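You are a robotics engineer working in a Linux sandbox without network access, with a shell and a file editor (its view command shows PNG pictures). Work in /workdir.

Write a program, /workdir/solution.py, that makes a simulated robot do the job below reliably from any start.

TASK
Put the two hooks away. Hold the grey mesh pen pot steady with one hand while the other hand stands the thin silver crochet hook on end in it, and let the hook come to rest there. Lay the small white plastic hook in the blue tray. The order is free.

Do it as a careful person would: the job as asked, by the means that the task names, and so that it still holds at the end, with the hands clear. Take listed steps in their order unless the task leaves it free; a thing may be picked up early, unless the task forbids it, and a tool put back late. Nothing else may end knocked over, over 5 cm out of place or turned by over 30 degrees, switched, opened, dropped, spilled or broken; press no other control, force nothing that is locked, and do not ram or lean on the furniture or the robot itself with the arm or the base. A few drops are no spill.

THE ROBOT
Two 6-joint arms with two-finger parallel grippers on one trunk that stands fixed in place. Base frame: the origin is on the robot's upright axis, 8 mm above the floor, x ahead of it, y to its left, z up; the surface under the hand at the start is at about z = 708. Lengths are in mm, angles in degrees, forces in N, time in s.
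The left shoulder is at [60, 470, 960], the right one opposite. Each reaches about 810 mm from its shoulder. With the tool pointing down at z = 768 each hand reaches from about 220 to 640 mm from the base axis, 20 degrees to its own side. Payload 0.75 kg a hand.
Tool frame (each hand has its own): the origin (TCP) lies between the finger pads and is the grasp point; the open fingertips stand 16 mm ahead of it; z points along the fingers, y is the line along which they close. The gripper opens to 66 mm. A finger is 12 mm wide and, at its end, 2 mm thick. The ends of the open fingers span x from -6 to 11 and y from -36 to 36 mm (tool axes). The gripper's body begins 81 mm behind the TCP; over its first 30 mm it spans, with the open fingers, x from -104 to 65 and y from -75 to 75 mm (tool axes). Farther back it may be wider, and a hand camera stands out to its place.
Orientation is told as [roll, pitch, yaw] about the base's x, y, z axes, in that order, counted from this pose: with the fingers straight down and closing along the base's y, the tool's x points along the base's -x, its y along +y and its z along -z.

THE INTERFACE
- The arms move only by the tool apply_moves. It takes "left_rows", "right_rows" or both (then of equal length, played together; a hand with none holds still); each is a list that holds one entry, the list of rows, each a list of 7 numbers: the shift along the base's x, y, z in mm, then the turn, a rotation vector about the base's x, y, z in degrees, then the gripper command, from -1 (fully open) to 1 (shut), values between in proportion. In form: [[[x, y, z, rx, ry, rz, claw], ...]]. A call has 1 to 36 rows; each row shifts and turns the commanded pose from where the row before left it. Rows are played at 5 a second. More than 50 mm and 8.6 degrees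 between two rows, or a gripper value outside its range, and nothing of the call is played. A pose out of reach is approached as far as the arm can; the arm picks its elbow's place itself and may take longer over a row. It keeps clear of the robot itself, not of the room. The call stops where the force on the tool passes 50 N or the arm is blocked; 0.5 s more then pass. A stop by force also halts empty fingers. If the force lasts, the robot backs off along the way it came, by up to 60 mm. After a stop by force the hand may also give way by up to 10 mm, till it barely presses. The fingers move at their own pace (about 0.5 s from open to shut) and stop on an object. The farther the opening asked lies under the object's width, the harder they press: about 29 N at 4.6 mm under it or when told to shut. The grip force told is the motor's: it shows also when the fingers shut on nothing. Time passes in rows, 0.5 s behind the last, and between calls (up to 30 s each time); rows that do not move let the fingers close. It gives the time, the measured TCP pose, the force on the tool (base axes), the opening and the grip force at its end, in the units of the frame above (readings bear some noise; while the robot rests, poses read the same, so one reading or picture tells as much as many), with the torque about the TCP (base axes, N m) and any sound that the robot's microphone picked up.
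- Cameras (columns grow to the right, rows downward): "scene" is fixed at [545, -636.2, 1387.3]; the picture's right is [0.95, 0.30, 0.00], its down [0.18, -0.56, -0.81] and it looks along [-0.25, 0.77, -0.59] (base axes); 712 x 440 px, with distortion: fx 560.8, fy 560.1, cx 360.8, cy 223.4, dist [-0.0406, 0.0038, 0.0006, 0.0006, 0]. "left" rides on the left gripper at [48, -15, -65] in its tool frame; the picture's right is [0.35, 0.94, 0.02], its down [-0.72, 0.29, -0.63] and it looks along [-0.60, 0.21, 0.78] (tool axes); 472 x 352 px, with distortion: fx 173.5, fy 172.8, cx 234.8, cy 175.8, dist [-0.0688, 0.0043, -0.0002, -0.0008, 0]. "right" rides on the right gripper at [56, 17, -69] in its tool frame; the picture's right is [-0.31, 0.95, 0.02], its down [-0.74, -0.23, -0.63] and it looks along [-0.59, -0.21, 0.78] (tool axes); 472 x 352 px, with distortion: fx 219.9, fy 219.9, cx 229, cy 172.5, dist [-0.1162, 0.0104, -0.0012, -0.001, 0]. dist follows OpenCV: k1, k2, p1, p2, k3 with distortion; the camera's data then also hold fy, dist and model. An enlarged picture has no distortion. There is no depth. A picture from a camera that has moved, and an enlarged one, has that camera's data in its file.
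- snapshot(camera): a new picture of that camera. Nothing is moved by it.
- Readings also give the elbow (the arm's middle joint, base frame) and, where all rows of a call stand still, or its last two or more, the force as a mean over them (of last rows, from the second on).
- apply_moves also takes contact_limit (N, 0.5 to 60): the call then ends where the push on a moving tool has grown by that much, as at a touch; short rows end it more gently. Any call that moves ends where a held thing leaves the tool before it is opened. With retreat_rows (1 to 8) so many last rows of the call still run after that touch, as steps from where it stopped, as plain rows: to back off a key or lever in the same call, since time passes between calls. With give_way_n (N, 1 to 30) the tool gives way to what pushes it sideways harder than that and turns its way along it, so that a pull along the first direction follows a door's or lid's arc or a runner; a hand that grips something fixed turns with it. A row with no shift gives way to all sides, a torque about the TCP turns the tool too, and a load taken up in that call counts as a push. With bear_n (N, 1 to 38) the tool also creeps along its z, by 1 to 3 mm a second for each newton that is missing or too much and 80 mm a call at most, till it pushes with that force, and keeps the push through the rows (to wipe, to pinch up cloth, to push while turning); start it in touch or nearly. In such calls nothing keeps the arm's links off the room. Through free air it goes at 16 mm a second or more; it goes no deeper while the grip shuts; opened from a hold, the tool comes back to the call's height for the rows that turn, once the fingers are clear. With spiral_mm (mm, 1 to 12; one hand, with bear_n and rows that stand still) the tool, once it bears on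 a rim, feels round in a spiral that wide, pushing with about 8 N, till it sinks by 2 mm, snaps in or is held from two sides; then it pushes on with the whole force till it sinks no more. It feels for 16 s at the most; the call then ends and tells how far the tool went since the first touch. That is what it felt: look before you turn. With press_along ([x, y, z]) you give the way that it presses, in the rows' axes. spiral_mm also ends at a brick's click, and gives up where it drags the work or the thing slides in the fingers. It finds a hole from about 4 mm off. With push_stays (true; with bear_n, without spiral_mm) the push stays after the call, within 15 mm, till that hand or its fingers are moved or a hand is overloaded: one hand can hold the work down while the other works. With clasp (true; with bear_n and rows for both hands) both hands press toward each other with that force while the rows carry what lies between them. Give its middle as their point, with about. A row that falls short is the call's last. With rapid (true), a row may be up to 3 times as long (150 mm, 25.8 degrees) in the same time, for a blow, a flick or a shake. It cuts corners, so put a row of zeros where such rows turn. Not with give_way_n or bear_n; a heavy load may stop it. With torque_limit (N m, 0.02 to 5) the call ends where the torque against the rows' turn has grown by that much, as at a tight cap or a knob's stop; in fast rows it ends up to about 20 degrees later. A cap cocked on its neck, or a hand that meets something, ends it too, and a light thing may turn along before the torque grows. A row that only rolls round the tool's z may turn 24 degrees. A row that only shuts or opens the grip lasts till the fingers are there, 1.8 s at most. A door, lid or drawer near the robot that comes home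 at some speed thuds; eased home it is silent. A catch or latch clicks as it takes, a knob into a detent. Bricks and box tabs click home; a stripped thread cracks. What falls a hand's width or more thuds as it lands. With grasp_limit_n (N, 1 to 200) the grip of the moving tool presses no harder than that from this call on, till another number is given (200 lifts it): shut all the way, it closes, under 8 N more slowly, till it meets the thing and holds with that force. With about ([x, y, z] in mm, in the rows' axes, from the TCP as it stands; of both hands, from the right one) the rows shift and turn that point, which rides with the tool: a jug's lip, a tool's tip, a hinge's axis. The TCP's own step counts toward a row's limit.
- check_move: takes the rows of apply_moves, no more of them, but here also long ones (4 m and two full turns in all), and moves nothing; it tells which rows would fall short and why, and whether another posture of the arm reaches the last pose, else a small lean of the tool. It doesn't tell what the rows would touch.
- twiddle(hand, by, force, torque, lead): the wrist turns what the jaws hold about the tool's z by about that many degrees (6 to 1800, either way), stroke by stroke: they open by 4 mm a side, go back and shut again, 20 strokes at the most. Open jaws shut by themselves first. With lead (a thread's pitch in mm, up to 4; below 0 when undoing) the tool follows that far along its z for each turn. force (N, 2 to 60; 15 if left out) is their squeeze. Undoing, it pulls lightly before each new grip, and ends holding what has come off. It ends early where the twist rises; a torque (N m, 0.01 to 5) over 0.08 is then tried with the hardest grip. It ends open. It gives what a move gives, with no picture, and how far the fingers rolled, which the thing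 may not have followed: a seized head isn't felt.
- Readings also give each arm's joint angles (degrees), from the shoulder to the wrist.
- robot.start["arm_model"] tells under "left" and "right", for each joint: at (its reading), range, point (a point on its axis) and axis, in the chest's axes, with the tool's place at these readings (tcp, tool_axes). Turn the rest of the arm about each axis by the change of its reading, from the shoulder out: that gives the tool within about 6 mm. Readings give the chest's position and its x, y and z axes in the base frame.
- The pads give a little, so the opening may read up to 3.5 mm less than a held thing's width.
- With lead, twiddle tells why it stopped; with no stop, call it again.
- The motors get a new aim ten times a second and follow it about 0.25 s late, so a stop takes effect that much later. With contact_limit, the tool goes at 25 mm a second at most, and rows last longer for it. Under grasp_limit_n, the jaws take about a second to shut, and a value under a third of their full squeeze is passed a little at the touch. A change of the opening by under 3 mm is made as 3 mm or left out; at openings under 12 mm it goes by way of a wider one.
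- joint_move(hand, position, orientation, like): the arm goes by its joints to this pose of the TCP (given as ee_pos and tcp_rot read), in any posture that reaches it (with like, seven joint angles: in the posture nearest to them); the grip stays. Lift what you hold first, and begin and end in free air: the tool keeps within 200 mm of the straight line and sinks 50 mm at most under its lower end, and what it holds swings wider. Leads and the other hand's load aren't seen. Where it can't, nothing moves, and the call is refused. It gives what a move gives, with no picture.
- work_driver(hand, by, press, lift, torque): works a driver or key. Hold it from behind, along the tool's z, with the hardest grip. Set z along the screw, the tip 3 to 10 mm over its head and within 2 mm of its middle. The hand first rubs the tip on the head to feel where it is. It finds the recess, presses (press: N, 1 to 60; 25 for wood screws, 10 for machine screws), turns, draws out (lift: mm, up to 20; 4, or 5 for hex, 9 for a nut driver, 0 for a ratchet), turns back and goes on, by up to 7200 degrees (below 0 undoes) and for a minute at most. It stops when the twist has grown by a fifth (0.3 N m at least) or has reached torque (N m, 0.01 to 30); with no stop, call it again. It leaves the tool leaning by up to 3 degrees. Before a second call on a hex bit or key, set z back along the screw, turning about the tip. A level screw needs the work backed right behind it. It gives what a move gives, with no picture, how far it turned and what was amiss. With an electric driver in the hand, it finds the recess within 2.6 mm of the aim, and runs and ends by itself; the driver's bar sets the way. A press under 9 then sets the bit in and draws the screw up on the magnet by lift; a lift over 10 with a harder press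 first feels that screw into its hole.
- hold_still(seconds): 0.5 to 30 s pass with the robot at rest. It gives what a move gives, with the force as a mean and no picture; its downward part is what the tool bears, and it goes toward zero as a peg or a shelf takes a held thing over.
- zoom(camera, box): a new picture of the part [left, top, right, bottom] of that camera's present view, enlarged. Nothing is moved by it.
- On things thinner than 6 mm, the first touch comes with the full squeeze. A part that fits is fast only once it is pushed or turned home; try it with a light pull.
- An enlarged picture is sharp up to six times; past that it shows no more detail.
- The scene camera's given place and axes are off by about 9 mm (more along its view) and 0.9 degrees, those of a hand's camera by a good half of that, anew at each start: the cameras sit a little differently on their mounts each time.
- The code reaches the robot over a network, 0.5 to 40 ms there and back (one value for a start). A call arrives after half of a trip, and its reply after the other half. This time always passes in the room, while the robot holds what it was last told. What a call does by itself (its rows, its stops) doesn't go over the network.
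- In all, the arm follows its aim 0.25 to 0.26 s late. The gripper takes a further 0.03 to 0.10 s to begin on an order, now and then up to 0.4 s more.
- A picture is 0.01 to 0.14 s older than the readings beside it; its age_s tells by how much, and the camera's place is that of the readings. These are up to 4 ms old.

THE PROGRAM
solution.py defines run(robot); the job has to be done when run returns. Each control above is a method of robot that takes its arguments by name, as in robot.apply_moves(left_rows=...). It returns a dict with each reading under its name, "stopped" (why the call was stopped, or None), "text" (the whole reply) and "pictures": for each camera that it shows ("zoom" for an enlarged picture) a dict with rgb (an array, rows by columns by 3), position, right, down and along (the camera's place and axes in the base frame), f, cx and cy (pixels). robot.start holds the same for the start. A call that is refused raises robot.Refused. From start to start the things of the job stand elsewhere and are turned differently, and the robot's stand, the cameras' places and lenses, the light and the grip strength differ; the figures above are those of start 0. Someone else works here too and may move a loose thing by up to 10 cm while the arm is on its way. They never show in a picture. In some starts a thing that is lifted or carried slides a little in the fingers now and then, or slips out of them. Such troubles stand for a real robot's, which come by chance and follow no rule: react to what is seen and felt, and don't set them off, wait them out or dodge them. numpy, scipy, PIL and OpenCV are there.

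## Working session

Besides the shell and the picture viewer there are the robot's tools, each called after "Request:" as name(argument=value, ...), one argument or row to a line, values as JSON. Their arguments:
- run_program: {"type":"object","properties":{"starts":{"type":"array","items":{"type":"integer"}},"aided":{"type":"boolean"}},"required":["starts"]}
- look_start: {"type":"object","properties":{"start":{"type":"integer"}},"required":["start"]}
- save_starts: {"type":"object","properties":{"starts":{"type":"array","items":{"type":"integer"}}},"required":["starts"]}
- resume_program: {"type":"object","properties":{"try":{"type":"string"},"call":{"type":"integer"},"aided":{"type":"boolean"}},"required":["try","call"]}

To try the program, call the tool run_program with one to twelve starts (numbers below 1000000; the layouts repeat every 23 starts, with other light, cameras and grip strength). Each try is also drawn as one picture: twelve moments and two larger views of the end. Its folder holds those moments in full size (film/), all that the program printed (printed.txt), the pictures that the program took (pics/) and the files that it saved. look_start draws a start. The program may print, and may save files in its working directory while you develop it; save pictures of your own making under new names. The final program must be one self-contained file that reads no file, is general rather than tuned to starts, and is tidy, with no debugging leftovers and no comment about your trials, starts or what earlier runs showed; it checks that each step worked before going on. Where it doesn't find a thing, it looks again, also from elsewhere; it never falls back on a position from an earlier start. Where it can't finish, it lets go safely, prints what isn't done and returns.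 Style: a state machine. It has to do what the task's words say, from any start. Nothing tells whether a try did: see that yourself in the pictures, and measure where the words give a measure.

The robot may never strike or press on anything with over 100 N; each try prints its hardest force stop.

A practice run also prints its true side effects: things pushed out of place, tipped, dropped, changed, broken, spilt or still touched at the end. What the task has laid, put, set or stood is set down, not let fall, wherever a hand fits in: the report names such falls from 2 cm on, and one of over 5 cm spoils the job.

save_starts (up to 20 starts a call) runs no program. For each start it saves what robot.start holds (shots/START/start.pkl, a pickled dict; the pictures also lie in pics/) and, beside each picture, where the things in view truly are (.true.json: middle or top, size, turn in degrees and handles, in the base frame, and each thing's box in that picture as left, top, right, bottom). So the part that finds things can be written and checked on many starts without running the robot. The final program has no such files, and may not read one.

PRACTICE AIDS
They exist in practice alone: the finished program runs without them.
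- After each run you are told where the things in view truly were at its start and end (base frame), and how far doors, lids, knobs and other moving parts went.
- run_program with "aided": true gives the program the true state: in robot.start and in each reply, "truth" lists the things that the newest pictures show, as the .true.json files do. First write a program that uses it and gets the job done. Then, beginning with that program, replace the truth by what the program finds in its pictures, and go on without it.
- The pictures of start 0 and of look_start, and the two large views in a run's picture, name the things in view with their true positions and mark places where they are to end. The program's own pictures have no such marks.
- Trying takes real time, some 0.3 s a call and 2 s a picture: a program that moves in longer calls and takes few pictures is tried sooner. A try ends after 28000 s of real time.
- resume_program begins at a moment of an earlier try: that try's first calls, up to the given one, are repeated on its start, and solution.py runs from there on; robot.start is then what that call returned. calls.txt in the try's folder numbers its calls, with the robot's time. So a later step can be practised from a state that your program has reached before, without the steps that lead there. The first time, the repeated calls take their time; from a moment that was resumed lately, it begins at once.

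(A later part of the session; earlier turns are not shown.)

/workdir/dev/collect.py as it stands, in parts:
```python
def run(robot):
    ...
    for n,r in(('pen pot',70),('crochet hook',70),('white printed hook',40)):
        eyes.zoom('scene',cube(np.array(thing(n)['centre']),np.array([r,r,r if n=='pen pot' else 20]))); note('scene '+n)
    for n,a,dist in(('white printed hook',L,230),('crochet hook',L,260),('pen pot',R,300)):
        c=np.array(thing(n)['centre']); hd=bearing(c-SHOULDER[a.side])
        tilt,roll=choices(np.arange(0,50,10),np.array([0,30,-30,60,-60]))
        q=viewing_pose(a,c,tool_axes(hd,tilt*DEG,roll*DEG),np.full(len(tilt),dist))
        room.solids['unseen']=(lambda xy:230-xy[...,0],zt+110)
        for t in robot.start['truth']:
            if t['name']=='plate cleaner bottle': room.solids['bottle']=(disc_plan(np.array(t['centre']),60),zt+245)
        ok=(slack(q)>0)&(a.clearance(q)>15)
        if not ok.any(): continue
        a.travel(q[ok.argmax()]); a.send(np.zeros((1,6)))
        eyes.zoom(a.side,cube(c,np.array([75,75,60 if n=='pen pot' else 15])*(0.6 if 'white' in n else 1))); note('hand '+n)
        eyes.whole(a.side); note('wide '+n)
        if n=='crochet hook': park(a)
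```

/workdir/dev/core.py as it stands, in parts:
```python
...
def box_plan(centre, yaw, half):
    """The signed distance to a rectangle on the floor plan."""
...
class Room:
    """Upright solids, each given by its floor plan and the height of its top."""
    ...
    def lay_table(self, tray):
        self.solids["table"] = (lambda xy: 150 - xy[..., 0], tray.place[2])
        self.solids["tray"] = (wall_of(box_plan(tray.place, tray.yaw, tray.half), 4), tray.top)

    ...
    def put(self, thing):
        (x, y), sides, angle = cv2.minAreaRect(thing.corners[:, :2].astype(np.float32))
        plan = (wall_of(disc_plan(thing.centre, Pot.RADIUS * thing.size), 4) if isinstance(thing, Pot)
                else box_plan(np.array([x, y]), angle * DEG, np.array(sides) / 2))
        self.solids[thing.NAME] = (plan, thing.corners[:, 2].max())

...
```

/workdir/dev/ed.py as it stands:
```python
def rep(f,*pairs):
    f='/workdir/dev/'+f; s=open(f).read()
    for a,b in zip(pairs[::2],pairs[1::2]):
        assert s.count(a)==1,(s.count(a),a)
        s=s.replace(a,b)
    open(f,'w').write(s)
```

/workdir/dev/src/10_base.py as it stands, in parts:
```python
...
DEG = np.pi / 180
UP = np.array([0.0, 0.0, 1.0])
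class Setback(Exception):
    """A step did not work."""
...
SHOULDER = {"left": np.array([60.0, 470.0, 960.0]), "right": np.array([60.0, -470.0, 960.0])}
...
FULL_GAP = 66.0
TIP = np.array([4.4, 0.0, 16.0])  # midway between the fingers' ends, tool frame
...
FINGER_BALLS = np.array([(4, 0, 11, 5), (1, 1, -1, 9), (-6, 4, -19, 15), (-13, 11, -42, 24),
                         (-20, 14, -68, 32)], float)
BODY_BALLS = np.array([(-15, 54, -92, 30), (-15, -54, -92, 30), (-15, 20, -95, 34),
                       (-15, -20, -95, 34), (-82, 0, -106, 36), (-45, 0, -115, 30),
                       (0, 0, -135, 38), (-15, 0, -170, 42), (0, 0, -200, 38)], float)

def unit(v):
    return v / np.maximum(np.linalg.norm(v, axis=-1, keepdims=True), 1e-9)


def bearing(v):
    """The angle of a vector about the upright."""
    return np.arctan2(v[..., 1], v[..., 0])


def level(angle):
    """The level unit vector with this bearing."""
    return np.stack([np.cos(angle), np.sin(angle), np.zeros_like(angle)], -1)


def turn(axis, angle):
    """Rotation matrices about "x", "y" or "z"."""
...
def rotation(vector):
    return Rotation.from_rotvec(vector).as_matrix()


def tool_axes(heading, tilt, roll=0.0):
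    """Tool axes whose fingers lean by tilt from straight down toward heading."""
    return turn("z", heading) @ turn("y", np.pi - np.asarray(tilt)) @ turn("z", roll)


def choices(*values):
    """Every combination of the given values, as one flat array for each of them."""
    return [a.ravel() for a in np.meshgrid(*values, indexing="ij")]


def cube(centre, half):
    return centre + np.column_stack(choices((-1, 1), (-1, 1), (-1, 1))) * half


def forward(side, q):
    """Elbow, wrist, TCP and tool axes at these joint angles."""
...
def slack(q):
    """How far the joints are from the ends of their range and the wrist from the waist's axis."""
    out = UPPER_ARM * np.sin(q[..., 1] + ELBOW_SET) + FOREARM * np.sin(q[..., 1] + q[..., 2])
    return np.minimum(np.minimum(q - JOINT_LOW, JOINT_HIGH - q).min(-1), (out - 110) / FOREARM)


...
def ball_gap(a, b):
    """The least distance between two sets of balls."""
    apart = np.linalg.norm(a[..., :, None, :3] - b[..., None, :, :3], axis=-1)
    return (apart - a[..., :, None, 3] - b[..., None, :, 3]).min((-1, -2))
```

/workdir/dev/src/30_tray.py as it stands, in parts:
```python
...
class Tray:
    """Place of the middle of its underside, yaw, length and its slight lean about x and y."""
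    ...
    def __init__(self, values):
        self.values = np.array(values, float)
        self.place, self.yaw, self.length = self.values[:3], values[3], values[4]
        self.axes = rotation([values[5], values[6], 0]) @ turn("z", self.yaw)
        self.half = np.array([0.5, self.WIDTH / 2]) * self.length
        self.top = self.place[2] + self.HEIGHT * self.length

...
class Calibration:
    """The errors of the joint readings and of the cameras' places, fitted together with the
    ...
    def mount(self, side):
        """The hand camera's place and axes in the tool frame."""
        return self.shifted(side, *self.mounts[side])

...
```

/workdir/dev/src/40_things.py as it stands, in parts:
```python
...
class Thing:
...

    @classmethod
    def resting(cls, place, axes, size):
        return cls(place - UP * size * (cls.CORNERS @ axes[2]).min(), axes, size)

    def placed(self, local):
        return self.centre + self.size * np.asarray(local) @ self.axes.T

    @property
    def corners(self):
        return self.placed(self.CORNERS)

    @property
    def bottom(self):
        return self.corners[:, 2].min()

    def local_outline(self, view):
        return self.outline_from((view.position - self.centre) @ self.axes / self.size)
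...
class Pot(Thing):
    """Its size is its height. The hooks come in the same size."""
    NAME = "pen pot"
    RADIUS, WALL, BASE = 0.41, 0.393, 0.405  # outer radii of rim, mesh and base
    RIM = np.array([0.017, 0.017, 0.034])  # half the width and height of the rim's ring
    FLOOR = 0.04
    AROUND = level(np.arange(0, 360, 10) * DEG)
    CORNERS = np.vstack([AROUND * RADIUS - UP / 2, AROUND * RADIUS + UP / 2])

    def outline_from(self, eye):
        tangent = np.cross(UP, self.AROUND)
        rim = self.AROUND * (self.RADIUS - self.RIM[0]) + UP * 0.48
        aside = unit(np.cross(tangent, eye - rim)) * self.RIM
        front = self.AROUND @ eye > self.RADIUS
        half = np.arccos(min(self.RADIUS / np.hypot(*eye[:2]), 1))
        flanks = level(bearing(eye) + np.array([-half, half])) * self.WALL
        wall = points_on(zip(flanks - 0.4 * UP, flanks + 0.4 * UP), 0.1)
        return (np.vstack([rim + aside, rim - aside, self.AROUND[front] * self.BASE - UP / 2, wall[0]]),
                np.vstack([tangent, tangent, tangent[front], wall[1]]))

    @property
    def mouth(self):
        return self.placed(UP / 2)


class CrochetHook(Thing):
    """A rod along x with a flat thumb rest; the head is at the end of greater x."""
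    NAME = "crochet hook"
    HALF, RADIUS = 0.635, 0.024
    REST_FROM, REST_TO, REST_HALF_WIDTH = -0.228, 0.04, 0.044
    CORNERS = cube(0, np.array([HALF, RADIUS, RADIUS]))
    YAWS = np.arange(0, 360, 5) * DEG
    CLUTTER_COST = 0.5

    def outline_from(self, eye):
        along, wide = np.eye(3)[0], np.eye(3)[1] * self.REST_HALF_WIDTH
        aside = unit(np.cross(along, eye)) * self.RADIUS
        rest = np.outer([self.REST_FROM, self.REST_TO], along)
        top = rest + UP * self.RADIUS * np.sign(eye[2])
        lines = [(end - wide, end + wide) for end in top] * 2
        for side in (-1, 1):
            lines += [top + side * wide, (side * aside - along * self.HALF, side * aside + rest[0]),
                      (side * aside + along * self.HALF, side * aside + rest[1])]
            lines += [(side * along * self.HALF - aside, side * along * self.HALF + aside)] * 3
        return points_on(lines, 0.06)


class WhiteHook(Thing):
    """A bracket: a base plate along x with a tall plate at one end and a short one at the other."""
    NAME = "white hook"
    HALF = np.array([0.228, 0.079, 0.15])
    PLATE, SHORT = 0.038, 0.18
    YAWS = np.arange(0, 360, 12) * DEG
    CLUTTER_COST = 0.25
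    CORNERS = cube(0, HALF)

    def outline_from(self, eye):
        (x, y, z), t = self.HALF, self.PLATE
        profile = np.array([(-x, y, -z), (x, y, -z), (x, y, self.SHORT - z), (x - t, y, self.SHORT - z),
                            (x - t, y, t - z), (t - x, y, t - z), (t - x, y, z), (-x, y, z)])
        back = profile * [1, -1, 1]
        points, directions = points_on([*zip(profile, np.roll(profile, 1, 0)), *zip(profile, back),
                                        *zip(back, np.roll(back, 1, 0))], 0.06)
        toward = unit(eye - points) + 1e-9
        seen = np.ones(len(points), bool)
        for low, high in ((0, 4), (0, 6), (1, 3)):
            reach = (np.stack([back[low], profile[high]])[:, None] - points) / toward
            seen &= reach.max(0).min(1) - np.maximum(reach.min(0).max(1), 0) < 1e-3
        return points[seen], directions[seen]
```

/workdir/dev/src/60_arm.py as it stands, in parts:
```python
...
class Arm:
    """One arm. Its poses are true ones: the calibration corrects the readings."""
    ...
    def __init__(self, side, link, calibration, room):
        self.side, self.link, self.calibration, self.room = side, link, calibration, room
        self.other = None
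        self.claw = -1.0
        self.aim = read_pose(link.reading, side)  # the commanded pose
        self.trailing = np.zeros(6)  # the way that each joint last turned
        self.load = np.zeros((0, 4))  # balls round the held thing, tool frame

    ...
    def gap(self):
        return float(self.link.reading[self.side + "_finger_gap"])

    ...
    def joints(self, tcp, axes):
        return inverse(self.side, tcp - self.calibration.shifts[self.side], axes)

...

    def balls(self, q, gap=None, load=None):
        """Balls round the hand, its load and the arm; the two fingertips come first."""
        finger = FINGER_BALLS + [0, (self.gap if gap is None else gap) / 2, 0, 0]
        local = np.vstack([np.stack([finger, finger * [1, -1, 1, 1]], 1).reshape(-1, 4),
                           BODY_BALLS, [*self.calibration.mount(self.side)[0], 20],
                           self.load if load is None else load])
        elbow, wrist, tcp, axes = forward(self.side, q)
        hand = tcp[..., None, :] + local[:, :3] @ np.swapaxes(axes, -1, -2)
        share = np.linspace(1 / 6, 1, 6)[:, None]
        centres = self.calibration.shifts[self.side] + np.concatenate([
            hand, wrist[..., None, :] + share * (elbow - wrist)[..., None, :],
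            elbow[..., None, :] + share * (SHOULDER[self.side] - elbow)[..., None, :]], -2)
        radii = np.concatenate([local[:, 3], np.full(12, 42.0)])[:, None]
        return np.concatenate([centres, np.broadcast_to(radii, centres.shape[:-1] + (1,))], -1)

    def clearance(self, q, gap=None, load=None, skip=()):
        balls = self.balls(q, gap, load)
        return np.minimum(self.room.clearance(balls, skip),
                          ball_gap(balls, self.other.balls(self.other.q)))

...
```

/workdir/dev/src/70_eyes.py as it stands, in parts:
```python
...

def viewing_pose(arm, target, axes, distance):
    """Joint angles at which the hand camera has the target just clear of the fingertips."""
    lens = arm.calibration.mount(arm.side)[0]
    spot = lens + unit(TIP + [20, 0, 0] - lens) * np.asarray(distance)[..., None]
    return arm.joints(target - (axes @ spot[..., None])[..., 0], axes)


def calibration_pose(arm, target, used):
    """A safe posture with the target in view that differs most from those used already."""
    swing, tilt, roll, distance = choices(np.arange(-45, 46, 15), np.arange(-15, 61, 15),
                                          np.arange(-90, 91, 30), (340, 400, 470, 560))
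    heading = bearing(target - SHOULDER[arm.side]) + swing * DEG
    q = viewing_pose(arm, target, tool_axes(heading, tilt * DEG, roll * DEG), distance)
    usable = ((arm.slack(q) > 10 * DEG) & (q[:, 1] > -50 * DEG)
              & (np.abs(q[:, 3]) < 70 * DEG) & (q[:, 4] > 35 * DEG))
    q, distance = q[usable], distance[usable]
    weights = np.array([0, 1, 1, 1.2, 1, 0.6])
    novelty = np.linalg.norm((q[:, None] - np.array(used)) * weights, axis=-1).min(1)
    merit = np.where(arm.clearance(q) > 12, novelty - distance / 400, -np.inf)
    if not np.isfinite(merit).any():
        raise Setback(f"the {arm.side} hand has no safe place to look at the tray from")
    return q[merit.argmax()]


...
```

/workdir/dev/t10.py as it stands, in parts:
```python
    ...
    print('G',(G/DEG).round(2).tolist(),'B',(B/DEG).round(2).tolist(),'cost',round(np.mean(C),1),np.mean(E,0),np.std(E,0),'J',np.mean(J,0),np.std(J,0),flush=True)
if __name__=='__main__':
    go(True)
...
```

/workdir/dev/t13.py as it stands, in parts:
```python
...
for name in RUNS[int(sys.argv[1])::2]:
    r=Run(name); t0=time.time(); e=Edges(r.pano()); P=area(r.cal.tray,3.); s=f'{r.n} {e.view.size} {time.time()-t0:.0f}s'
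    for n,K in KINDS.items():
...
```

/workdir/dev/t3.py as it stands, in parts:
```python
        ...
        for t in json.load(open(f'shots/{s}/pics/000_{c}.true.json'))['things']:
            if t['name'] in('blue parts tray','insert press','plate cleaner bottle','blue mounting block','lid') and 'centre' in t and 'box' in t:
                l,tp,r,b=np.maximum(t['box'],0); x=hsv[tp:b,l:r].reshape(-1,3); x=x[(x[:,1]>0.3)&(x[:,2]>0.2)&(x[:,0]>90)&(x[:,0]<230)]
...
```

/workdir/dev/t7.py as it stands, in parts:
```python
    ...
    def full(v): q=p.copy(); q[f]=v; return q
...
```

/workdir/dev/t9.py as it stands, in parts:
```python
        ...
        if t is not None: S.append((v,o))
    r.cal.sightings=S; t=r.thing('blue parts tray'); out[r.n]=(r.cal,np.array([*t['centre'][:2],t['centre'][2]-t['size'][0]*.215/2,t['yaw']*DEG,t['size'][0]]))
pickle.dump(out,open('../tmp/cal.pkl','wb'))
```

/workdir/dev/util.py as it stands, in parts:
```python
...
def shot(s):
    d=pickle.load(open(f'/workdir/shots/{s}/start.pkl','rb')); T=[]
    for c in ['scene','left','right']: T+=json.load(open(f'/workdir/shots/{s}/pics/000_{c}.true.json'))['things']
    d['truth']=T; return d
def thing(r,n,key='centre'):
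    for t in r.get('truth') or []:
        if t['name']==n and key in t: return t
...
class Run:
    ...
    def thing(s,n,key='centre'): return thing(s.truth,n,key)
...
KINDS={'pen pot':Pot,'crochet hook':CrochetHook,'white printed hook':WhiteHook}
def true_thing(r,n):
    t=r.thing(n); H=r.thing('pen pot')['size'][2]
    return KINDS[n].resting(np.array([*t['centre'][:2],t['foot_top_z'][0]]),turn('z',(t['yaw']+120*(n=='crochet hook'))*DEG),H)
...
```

View /workdir/tmp/a.png

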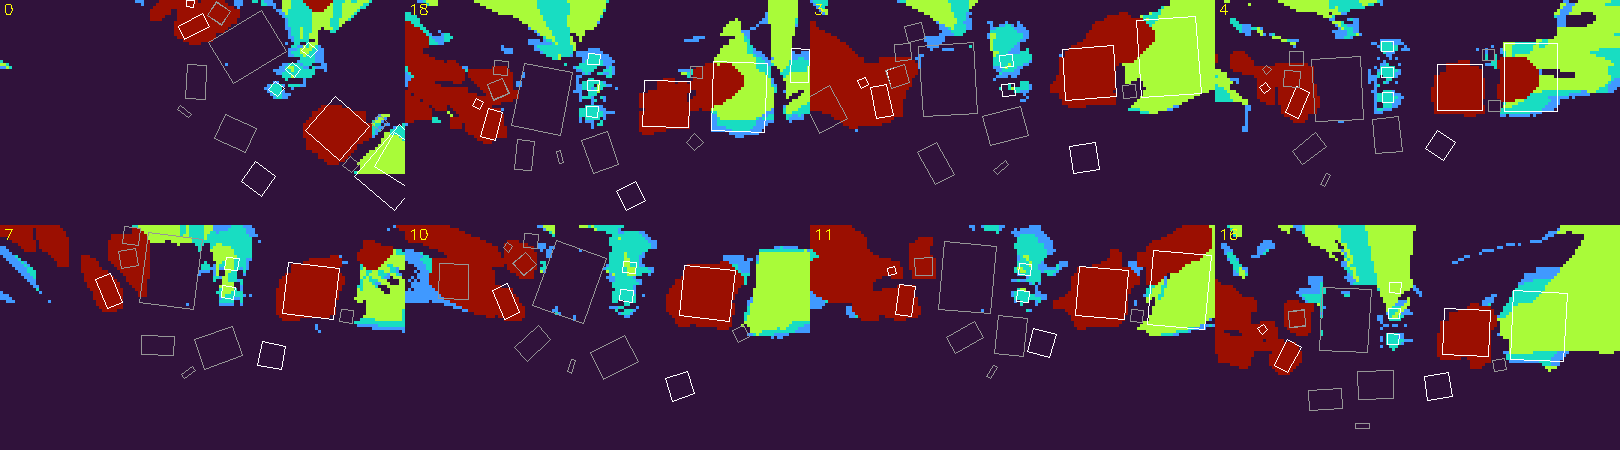

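```bash
cd /workdir/dev && cat > src/80_plans.py <<'E'
# --------------------------------------------------------------------------------------
# Choosing poses
# --------------------------------------------------------------------------------------

STUB = 15.0  # how far from its end the crochet hook is held
ROD_LEAN = 12 * DEG


class Poses:
    """Tool poses to choose from, each with the opening to come in with and a cost."""

    def __init__(self, tcp, axes, gap, cost):
        self.tcp, self.axes, self.cost = tcp, axes, cost
        self.gap = np.broadcast_to(gap, np.shape(cost))

    def __getitem__(self, index):
        return Poses(self.tcp[index], self.axes[index], self.gap[index], self.cost[index])

    def ranked(self, count):
        """The cheapest of them, without those that are impossible."""
        order = np.argsort(self.cost)[:count]
        return self[order[np.isfinite(self.cost[order])]]

    def best(self, purpose):
        if not np.isfinite(self.cost).any():
            raise Setback(f"no pose was found {purpose}")
        return self[self.cost.argmin()]

    def weighed(self, arm, rise=0.0, skip=()):
        """With the cost of joints near their ends and of little room, here and higher up."""
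        cost = np.array(self.cost, float)
        for height in {0.0, rise}:
            q = arm.joints(self.tcp + UP * height, self.axes)
            cost += lack(arm.slack(q) / DEG, 12, 0) + 0.1 * (q[:, 3] ** 2 + q[:, 5] ** 2)
            open_ = np.isfinite(cost)
            balls = arm.balls(q[open_], self.gap[open_], NO_LOAD)
            fingers, body = np.split(balls, [2 * len(FINGER_BALLS)], axis=1)
            above = (body[..., 2] - body[..., 3]).min(1) - arm.room.solids["table"][1]
            cost[open_] += (lack(arm.room.clearance(fingers, ("table", *skip)), 5, -5)
                            + lack(arm.room.clearance(body), 25, 0) + lack(above, 45, 22))
        return Poses(self.tcp, self.axes, self.gap, cost)

    def balls(self, arm, load=NO_LOAD):
        return arm.balls(arm.joints(self.tcp, self.axes), self.gap, load)


def lack(value, wanted, least):
    """A cost that grows from nothing at the wanted value to impossible under the least one."""
    short = np.maximum(wanted - value, 0) / (wanted - least)
    return np.where(short > 1, np.inf, 8 * short ** 2)


def pinch_axes(heading, lean, cant):
    """Fingers that close across the heading, lean along it and cant to its side."""
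    return turn("z", heading) @ turn("x", cant) @ tool_axes(0.0, lean)


def looking_poses(arm, target, distance, near):
    """Poses for a clear, steep look at the target, not far from the joint angles near."""
    swing, tilt, roll, far = choices(np.arange(-30, 31, 15), np.arange(-30, 51, 10),
                                     np.arange(-150, 151, 30), (1, 1.25, 1.55, 1.9))
    axes = tool_axes(bearing(target - SHOULDER[arm.side]) + swing * DEG, tilt * DEG, roll * DEG)
    tcp = viewing_place(arm, target, axes, far * distance)
    line = tcp + axes @ arm.calibration.mount(arm.side)[0] - target
    sight = np.pad(target + line[:, None] * np.linspace(0.25, 1, 8)[:, None], ((0, 0), (0, 0), (0, 1)))
    cost = (lack(arm.room.clearance(sight, ("table", "unmapped")), 30, -30) + 6 * (far - 1)
            + lack(unit(line)[:, 2], 0.92, 0.4) + np.abs(arm.joints(tcp, axes) - near).sum(1))
    return Poses(tcp, axes, FULL_GAP, cost).weighed(arm)


def white_hook_grasps(arm, hook):
    spots, headings, widths = map(np.array, zip(*hook.pinches()))
    spots[:, 2] = np.maximum(spots[:, 2] - 3, hook.bottom + 5)
    k, flip, lean, cant = choices(range(len(spots)), (0, np.pi), np.arange(-30, 31, 10),
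                                  np.arange(-20, 21, 10))
    axes = pinch_axes(headings[k] + flip, lean * DEG, cant * DEG)
    cost = (lean / 25) ** 2 + (cant / 8) ** 2 + widths[k] / 10
    return Poses(spots[k] - axes @ TIP, axes, widths[k] + 20, cost).weighed(arm, 45, (hook.NAME,))


def laying_poses(arm, grasp, hook, tray):
    """Poses in which the white hook, as it was grasped, lies on the tray's floor."""
    yaw, along, across = choices(np.arange(-180, 180, 15) * DEG, (-15, 0, 15), (-8, 0, 8))
    place = tray.floor + np.column_stack([along, across]) @ tray.axes[:, :2].T
    tcp = place + turn("z", yaw) @ (grasp.tcp - [*hook.centre[:2], hook.bottom])
    cost = np.abs(yaw) + np.hypot(along, across) / 12
    return Poses(tcp, turn("z", yaw) @ grasp.axes, grasp.gap, cost).weighed(arm, 45, (hook.NAME,))


def plan_white_hook(arm, hook, tray):
    """The grasps of the white hook, each with the cost of laying it down as well."""
    grasps = white_hook_grasps(arm, hook).ranked(16)
    grasps.cost += [laying_poses(arm, grasp, hook, tray).cost.min() for grasp in grasps]
    return grasps


def rim_grasps(arm, pot, depth=10.0):
    """Poses in which one finger is inside of the pot's rim and the other outside."""
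    around, flip, lean = choices(np.arange(0, 360, 15) * DEG, (-np.pi / 2, np.pi / 2),
                                 np.arange(-30, 61, 10) * DEG)
    axes = pinch_axes(around + flip, lean, 0.0)
    rim = pot.mouth + level(around) * (Pot.RADIUS - 0.02) * pot.size
    tips = rim + axes[:, :, 2] * (0.8 * depth / np.cos(lean))[:, None] - UP * 0.2 * depth
    cost = lack(-lean / DEG, -45, -62)
    return Poses(tips - axes @ TIP, axes, 28.0, cost).weighed(arm, 35, (pot.NAME,))


def rod_grasps(arm, rod):
    end, flip, lean, cant = choices((-1, 1), (0, np.pi), np.arange(-32, 33, 8), np.arange(-21, 22, 7))
    axes = pinch_axes(bearing(rod.axes[:, 0]) + flip, lean * DEG, cant * DEG)
    spots = rod.centre + np.outer(end * (rod.HALF * rod.size - STUB), rod.axes[:, 0])
    cost = (cant / 5) ** 2 + (end < 0)
    return Poses(spots - axes @ TIP, axes, 26.0, cost).weighed(arm, 35, (rod.NAME,))


def free_end(rod):
    """For a rod placed in the tool frame: its end far from the fingers and the way there."""
    way = rod.axes[:, 0] * np.sign((rod.centre - TIP) @ rod.axes[:, 0])
    return rod.centre + way * rod.HALF * rod.size, way


def standing_poses(arm, rod, pot):
    """Poses in which the held rod (tool frame) stands on the pot's floor and all but leans on
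    the rim."""
    foot, way = free_end(rod)
    toward, spin = choices(np.arange(0, 360, 30) * DEG, np.arange(0, 360, 12) * DEG)
    axes = (rotation(np.cross(UP, level(toward)) * ROD_LEAN) @ turn("z", spin)
            @ Rotation.align_vectors(-UP, way)[0].as_matrix())
    out = (Pot.RADIUS - 0.05 - rod.RADIUS - np.tan(ROD_LEAN)) * pot.size - 5
    tcp = pot.placed(UP * (Pot.FLOOR - 0.5)) + level(toward) * out - axes @ foot
    return Poses(tcp, axes, 22.0, np.zeros(len(tcp))).weighed(arm, pot.size + 15)


def crowding(arm, stands, rod, others):
    """For each set of the other arm's balls, the cost of how near each pose comes to it."""
    hand = stands.balls(arm)[:, :-8]
    shaft = stands.balls(arm, rod.balls())[:, -12 - len(rod.balls()):-12]
    return np.array([lack(ball_gap(hand, other), 35, 4) + lack(ball_gap(shaft, other), 20, 2)
                     for other in others])


def plan_rod(arm, rod, pot, others):
    """The grasps of the rod, and for each set of the other arm's balls the cost of each grasp
    with that of standing the rod in the pot."""
    grasps = rod_grasps(arm, rod).ranked(24)
    costs = np.full((len(others), len(grasps.cost)), np.inf)
    for k, grasp in enumerate(grasps):
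        held = rod.within(grasp.tcp, grasp.axes)
        stands = standing_poses(arm, held, pot).ranked(40)
        if len(stands.cost) and len(others):
            costs[:, k] = grasp.cost + (stands.cost + crowding(arm, stands, held, others)).min(1)
    return grasps, costs


def plan_hold(holder, rod, pot):
    """The holds on the pot, each with the cost of what the other hand then has to do."""
    holds = rim_grasps(holder, pot).ranked(120)
    shut = Poses(holds.tcp, holds.axes, 5.0, holds.cost).balls(holder)[:, :-8]
    holds.cost += plan_rod(holder.other, rod, pot, shut)[1].min(1, initial=np.inf)
    return holds


E
python3 - <<'E'
from ed import rep
rep('src/10_base.py',"""

def unit(v)""","""NO_LOAD = np.zeros((0, 4))


def unit(v)""")
s=open('src/60_arm.py').read()
a=s.index('    def balls(');b=s.index('    def clearance(')
rep('src/60_arm.py',s[a:b],'''    def balls(self, q, gap=None, load=None):
        """Balls round the fingers, the rest of the hand, its load, the forearm and the upper arm."""
        local = np.vstack([FINGER_BALLS, FINGER_BALLS * [1, -1, 1, 1], BODY_BALLS,
                           [*self.calibration.mount(self.side)[0], 20],
                           self.load if load is None else load])
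        opening = np.zeros((len(local), 3))
        opening[:2 * len(FINGER_BALLS), 1] = np.repeat([0.5, -0.5], len(FINGER_BALLS))
        places = local[:, :3] + np.multiply.outer(self.gap if gap is None else gap, opening)
        elbow, wrist, tcp, axes = forward(self.side, q)
        share = np.linspace(1 / 6, 1, 6)[:, None]
        centres = self.calibration.shifts[self.side] + np.concatenate([
            tcp[..., None, :] + places @ np.swapaxes(axes, -1, -2),
            wrist[..., None, :] + share * (elbow - wrist)[..., None, :],
            elbow[..., None, :] + share * (SHOULDER[self.side] - elbow)[..., None, :]], -2)
        radii = np.concatenate([local[:, 3], np.full(12, 42.0)])[:, None]
        return np.concatenate([centres, np.broadcast_to(radii, centres.shape[:-1] + (1,))], -1)

''',"np.zeros((0, 4))  #","NO_LOAD  #")
rep('src/70_eyes.py','''def viewing_pose(arm, target, axes, distance):
    """Joint angles at which the hand camera has the target just clear of the fingertips."""''','''def viewing_place(arm, target, axes, distance):
    """Where the TCP is when the hand camera has the target just clear of the fingertips."""''',
"return arm.joints(target - (axes @ spot[..., None])[..., 0], axes)","return target - (axes @ spot[..., None])[..., 0]",
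"""    q = viewing_pose(arm, target, tool_axes(heading, tilt * DEG, roll * DEG), distance)
""","""    axes = tool_axes(heading, tilt * DEG, roll * DEG)
    q = arm.joints(viewing_place(arm, target, axes, distance), axes)
""")
rep('src/30_tray.py',"""        self.top = ""","""        self.floor = self.place + UP * self.FLOOR * self.length
        self.top = """)
rep('src/40_things.py',"""    @property
    def corners(self)""",'''    def within(self, origin, axes):
        """The same thing, told in the frame with this origin and these axes."""
        return type(self)((self.centre - origin) @ axes, axes.T @ self.axes, self.size)

    def balls(self):
        return np.column_stack([self.placed(self.BALLS[:, :3]), self.BALLS[:, 3] * self.size])

    @property
    def corners(self)''',
"""AROUND * RADIUS + UP / 2])
""","""AROUND * RADIUS + UP / 2])
    BALLS = np.column_stack([CORNERS[::4] * 0.85, np.full(18, 0.08)])
""","""    YAWS = np.arange(0, 360, 5) * DEG
""","""    BALLS = np.array([(x, 0, 0, 0.03) for x in np.linspace(-0.61, 0.61, 9)])
    YAWS = np.arange(0, 360, 5) * DEG
""","""    CORNERS = cube(0, HALF)
""","""    STANCES = [np.eye(3), *turn("x", np.array([90, -90]) * DEG),
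               *turn("y", np.array([90, -90, 164]) * DEG)]
    CORNERS = cube(0, HALF) - np.outer([0, 0, 0, 0, 0, 1, 0, 1], UP) * (2 * HALF[2] - SHORT)
    BALLS = np.array([(x, 0, z, 0.09) for x in (-0.16, 0, 0.16) for z in (-0.07, 0.07)])
""","""        return points[seen], directions[seen]
""",'''        return points[seen], directions[seen]

    def pinches(self):
        """Where it can be pinched from above as it lies: place, heading and width."""
        (x, y, z), t = self.HALF, self.PLATE
        tall, base, short = self.placed([(t / 2 - x, 0, 0), (0, 0, t / 2 - z),
                                         (x - t / 2, 0, self.SHORT / 2 - z)])
        rise = self.axes[2]
        if abs(rise[1]) > 0.7:
            ways = [(base, 2, t), (tall, 0, t)]
        else:
            ways = [(max(tall, base, short, key=lambda plate: plate[2]), 1, 2 * y)]
            ways += [(tall, 0, t)] if rise[2] > 0.7 else []
        return [(plate, bearing(self.axes[:, k]) + np.pi / 2, width * self.size)
                for plate, k, width in ways]
''')
E
python3 build.py; cat > fake.py <<'E'
from util import *
import types
def world(n,rng=None):
    st=shot(n); T=st['truth']+(shot(n+23)['truth'] if n<17 else []); r=types.SimpleNamespace(thing=lambda k,key='centre':thing({'truth':T},k,key))
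    Calibration.add_fingers=lambda s,v:None
    link=types.SimpleNamespace(reading=st); cal=Calibration(st); room=Room()
    L,R=[Arm(s,link,cal,room) for s in SHOULDER]; L.other=R; R.other=L
    pot,rod,hook=[true_thing(r,k) for k in KINDS]; zt=pot.bottom
    t=r.thing('blue parts tray','top'); tray=cal.tray=Tray([*t['top'][:2],zt,(t['yaw']+90)*DEG,t['size'][1]/.888,0,0]); room.lay_table(tray)
    for k,m in(('plate cleaner bottle',20),('insert press',20),('press plug',20)):
        t=r.thing(k)
        if t: room.solids[k]=(box_plan(np.array(t['centre']),t['yaw']*DEG,np.array(t['size'][:2])/2+m),zt+(80 if 'plug' in k else 245))
    if rng:
        for th in(pot,rod,hook):
            c0,a0=th.centre,th.axes
            while True:
                th.centre=c0+[*rng.uniform(-35,35,2),0]; th.axes=turn('z',rng.uniform(0,7))@a0
                if room.clearance(th.balls(),('table','deck'))>6 and th.centre[0]>225: break
            room.put(th)
    for th in(pot,rod,hook): room.put(th)
    return L,R,tray,pot,rod,hook
def desc(a,p): return f'{p.cost:.1f} tilt{np.degrees(np.arccos(-p.axes[2,2])):.0f} q{np.round(a.joints(p.tcp,p.axes)/DEG).astype(int)[2:]}'
if __name__=='__main__':
  for n in range(int(sys.argv[1]),23,2):
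    L,R,tray,pot,rod,hook=world(n,np.random.default_rng([n,int(sys.argv[2])]) if len(sys.argv)>2 else None); t0=time.time(); s=f'{n}'
    try:
        g=plan_white_hook(L,hook,tray).best('white'); s+=f' W {g.cost:.1f} gap{g.gap:.0f}'; del L.room.solids[hook.NAME]
        h=plan_hold(R,rod,pot).best('hold'); s+=' |H '+desc(R,h)
        o=R.balls(R.joints(h.tcp,h.axes),5.)[None]; G,c=plan_rod(L,rod,pot,o); g=G[c[0].argmin()]; held=rod.within(g.tcp,g.axes); s+=' |G '+desc(L,g)+f' {free_end(held)[1]}'
        S=standing_poses(L,held,pot).ranked(40); S.cost+=crowding(L,S,held,o)[0]; p=S.best('s'); s+=' |S '+desc(L,p)+f' gap{ball_gap(p.balls(L),o[0]):.0f}'
    except Setback as e: s+=' '+str(e)
    print(s,f'{time.time()-t0:.0f}s',flush=True)
E
export OMP_NUM_THREADS=1; (python3 fake.py 0 & python3 fake.py 1; wait) 2>&1 | sort -n | tr -s ' '
```

```text
0 W 1.6 gap24 |H 14.7 tilt30 q[97 33 62 56] |G 13.8 tilt28 q[ 61 27 39 -87] [-0.9 -0. 0.4] |S 0.6 tilt67 q[ 94 -92 57 -32] gap36 2s
1 W 0.5 gap24 |H 2.2 tilt30 q[ 93 9 36 -17] |G 0.0 tilt0 q[115 0 47 8] [ 1. 0. -0.] |S 2.2 tilt95 q[ 73 127 57 -150] gap35 1s
2 W 1.0 gap24 |H 1.3 tilt10 q[51 -1 97 -3] |G 0.2 tilt16 q[96 15 65 50] [1. 0. 0.3] |S 1.1 tilt81 q[ 69 99 55 -108] gap43 2s
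3 W 1.5 gap24 |H 1.4 tilt10 q[68 0 90 -2] |G 0.3 tilt8 q[122 -9 50 -56] [ 1. -0. 0.1] |S 1.1 tilt83 q[ 62 98 58 -103] gap34 2s
4 W 2.2 gap23 |H 4.8 tilt30 q[ 66 -33 55 -100] |G 1.4 tilt0 q[ 132 0 26 -153] [ 1. 0. -0.] |S 2.6 tilt89 q[ 100 -123 72 144] gap29 1s
5 W 0.5 gap24 |H 1.5 tilt10 q[50 1 92 5] |G 0.4 tilt24 q[140 -42 38 -54] [0.9 0. 0.4] |S 1.1 tilt75 q[ 80 88 67 -115] gap39 2s
6 W 0.4 gap24 |H 2.5 tilt10 q[ 55 3 76 -16] |G 1.5 tilt24 q[150 41 36 71] [ 0.9 -0. 0.4] |S 1.0 tilt77 q[ 57 81 75 -101] gap33 2s
7 W 1.1 gap24 |H 1.9 tilt30 q[55 26 97 60] |G 0.8 tilt24 q[ 113 -32 36 -105] [0.9 0. 0.4] |S 0.7 tilt71 q[ 58 -82 45 87] gap33 1s
8 W 1.0 gap23 |H 3.1 tilt30 q[76 34 63 71] |G 1.2 tilt24 q[139 -43 32 -22] [ 0.9 -0. 0.4] |S 1.5 tilt73 q[ 87 -100 60 128] gap34 1s
9 W 1.2 gap24 |H 8.3 tilt30 q[101 36 55 85] |G 5.6 tilt11 q[ 141 -18 29 -153] [1. 0. 0.1] |S 2.2 tilt85 q[ 74 -139 37 136] gap34 1s
10 W 1.0 gap24 |H 6.4 tilt30 q[90 28 79 56] |G 1.0 tilt16 q[120 -3 28 8] [-1. 0. 0.3] |S 5.1 tilt65 q[64 75 55 70] gap18 1s
11 W 1.7 gap24 |H 2.7 tilt30 q[ 49 -27 64 -118] |G 0.0 tilt0 q[61 0 70 7] [ 1. 0. -0.] |S 1.8 tilt89 q[ 77 -112 64 122] gap33 1s
12 W 1.9 gap24 |H 1.9 tilt20 q[108 16 33 -38] |G 0.1 tilt16 q[125 16 42 30] [ 1. -0. 0.3] |S 1.7 tilt86 q[ 92 -97 79 143] gap33 2s
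13 W 1.0 gap24 |H 1.1 tilt40 q[ 82 14 29 -21] |G 0.2 tilt24 q[118 24 59 43] [0.9 0. 0.4] |S 0.9 tilt73 q[ 62 -81 66 97] gap33 1s
14 W 1.5 gap24 |H 3.9 tilt40 q[ 88 -25 28 37] |G 2.7 tilt16 q[138 17 23 141] [ 1. -0. 0.3] |S 1.1 tilt81 q[ 68 -93 66 108] gap34 2s
15 W 0.9 gap24 |H 1.6 tilt30 q[ 67 13 38 -24] |G 0.2 tilt24 q[115 -21 52 -28] [0.9 0. 0.4] |S 1.4 tilt75 q[ 87 -81 78 126] gap31 1s
16 W 2.6 gap24 |H 1.6 tilt30 q[ 81 13 31 -22] |G 0.0 tilt16 q[122 13 44 23] [1. 0. 0.3] |S 1.6 tilt83 q[ 95 -92 80 135] gap32 2s
17 W 0.6 gap24 |H 3.6 tilt40 q[ 88 22 26 -31] |G 2.2 tilt8 q[140 8 31 140] [ 1. -0. 0.1] |S 1.3 tilt86 q[ 92 -93 80 122] gap34 1s
18 W 0.5 gap23 |H 4.7 tilt0 q[ 76 0 64 -78] |G 2.9 tilt17 q[138 48 23 80] [ 1. -0. 0.3] |S 1.5 tilt82 q[ 92 -81 87 135] gap33 1s
19 W 1.3 gap24 |H 2.1 tilt20 q[115 -19 31 45] |G 0.3 tilt24 q[122 33 44 42] [0.9 0. 0.4] |S 1.7 tilt78 q[ 94 -105 62 138] gap33 2s
20 W 1.1 gap24 |H 2.5 tilt20 q[ 86 7 47 -19] |G 1.1 tilt24 q[93 10 74 19] [0.9 0. 0.4] |S 1.4 tilt78 q[ 80 93 65 -122] gap31 3s
21 W 0.6 gap24 |H 2.5 tilt30 q[104 -3 31 5] |G 1.3 tilt24 q[102 27 60 58] [ 0.9 -0. 0.4] |S 1.2 tilt78 q[ 77 -90 66 117] gap35 3s
22 W 1.0 gap24 no pose was found hold 0s
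```

```bash
cd /workdir/dev && ls -la . src && wc -l src/*.py && cat build.py devlog.py ed.py
```

```text
.:
total 200
drwxr-xr-x 3 agent agent  4096 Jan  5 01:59 .
drwxr-xr-x 8 agent agent  4096 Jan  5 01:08 ..
-rw-r--r-- 1 agent agent   339 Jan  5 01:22 build.py
-rw-r--r-- 1 agent agent  2732 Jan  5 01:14 cal1.py
-rw-r--r-- 1 agent agent  3410 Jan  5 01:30 collect.py
-rw-r--r-- 1 agent agent 60772 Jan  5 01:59 core.py
-rw-r--r-- 1 agent agent  1102 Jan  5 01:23 devlog.py
-rw-r--r-- 1 agent agent   199 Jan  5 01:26 ed.py
-rw-r--r-- 1 agent agent  2186 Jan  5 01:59 fake.py
-rw-r--r-- 1 agent agent  3324 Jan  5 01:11 kin.py
-rw-r--r-- 1 agent agent   550 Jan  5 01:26 lag.py
-rw-r--r-- 1 agent agent  1725 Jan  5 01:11 maps.py
-rw-r--r-- 1 agent agent   845 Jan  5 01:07 mont.py
-rw-r--r-- 1 agent agent   371 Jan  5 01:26 odd.py
-rw-r--r-- 1 agent agent  1356 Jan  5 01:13 ov.py
-rw-r--r-- 1 agent agent   455 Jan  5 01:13 showlog.py
drwxr-xr-x 2 agent agent  4096 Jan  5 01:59 src
-rw-r--r-- 1 agent agent   802 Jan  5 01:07 summ.py
-rw-r--r-- 1 agent agent  1893 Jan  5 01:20 t1.py
-rw-r--r-- 1 agent agent  1802 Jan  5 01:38 t10.py
-rw-r--r-- 1 agent agent  1242 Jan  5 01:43 t11.py
-rw-r--r-- 1 agent agent  1430 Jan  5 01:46 t12.py
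-rw-r--r-- 1 agent agent  1338 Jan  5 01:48 t13.py
-rw-r--r-- 1 agent agent   539 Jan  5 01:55 t14.py
-rw-r--r-- 1 agent agent  1614 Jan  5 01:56 t15.py
-rw-r--r-- 1 agent agent   651 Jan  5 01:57 t15b.py
-rw-r--r-- 1 agent agent   747 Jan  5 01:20 t2.py
-rw-r--r-- 1 agent agent  1103 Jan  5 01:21 t3.py
-rw-r--r-- 1 agent agent   671 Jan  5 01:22 t4.py
-rw-r--r-- 1 agent agent   809 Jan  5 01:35 t5.py
-rw-r--r-- 1 agent agent   453 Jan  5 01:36 t6.py
-rw-r--r-- 1 agent agent  1809 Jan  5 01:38 t7.py
-rw-r--r-- 1 agent agent   696 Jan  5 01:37 t8.py
-rw-r--r-- 1 agent agent   597 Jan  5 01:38 t9.py
-rw-r--r-- 1 agent agent   264 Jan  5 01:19 tags.py
-rw-r--r-- 1 agent agent  3456 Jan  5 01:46 util.py

src:
total 84
drwxr-xr-x 2 agent agent  4096 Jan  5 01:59 .
drwxr-xr-x 3 agent agent  4096 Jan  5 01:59 ..
-rw-r--r-- 1 agent agent  5009 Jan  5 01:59 10_base.py
-rw-r--r-- 1 agent agent  3360 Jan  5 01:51 20_view.py
-rw-r--r-- 1 agent agent  3213 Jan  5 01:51 25_edges.py
-rw-r--r-- 1 agent agent 10442 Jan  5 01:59 30_tray.py
-rw-r--r-- 1 agent agent 10130 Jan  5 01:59 40_things.py
-rw-r--r-- 1 agent agent  5002 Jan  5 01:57 50_room.py
-rw-r--r-- 1 agent agent  9181 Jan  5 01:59 60_arm.py
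-rw-r--r-- 1 agent agent  6467 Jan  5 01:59 70_eyes.py
-rw-r--r-- 1 agent agent  7970 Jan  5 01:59 80_plans.py
  130 src/10_base.py
   74 src/20_view.py
   65 src/25_edges.py
  207 src/30_tray.py
  205 src/40_things.py
  103 src/50_room.py
  182 src/60_arm.py
  121 src/70_eyes.py
  162 src/80_plans.py
 1249 total
import glob,sys
src=''.join(open(f).read() for f in sorted(glob.glob('/workdir/dev/src/*.py')))
src=src.rstrip('\n')+'\n'
open('/workdir/dev/core.py','w').write(src)
if len(sys.argv)>1:
    extra=''.join('\n\n'+open('/workdir/dev/'+a+'.py').read() for a in sys.argv[1:] if a!='final')
    open('/workdir/solution.py','w').write(src+extra)
# ---- development wrapper (not part of the final program)
import pickle as _pickle, time as _time, builtins as _b
_run=run
class _Spy:
    def __init__(s,robot): s._r=robot; s.start=robot.start; s.Refused=robot.Refused; s.log=[('start',{},_strip(robot.start))]
    def __getattr__(s,n):
        def f(**k):
            try: r=getattr(s._r,n)(**k)
            except Exception as e:
                s.log.append((n,k,{'refused':str(e)})); raise
            s.log.append((n,k,_strip(r))); return r
        return f
def _strip(r): return dict(r,pictures={c:{k:v for k,v in p.items() if k!='rgb'} for c,p in r.get('pictures',{}).items()})
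NOTES=[]
def note(tag,**k): NOTES.append((len(SPY.log)-1,tag,k))
def say(*a): _b.print(f'[{len(SPY.log)-1}]',*a,file=_OUT,flush=True)
def run(robot):
    global SPY,_OUT
    np.set_printoptions(precision=1,suppress=True,linewidth=200)
    SPY=_Spy(robot); _OUT=open('out.txt','w'); t0=_time.time()
    try: _run(SPY)
    finally:
        say('real',round(_time.time()-t0),'cpu',round(_time.process_time()))
        _pickle.dump((SPY.log,NOTES),open('log.pkl','wb'))
def rep(f,*pairs):
    f='/workdir/dev/'+f; s=open(f).read()
    for a,b in zip(pairs[::2],pairs[1::2]):
        assert s.count(a)==1,(s.count(a),a)
        s=s.replace(a,b)
    open(f,'w').write(s)
```

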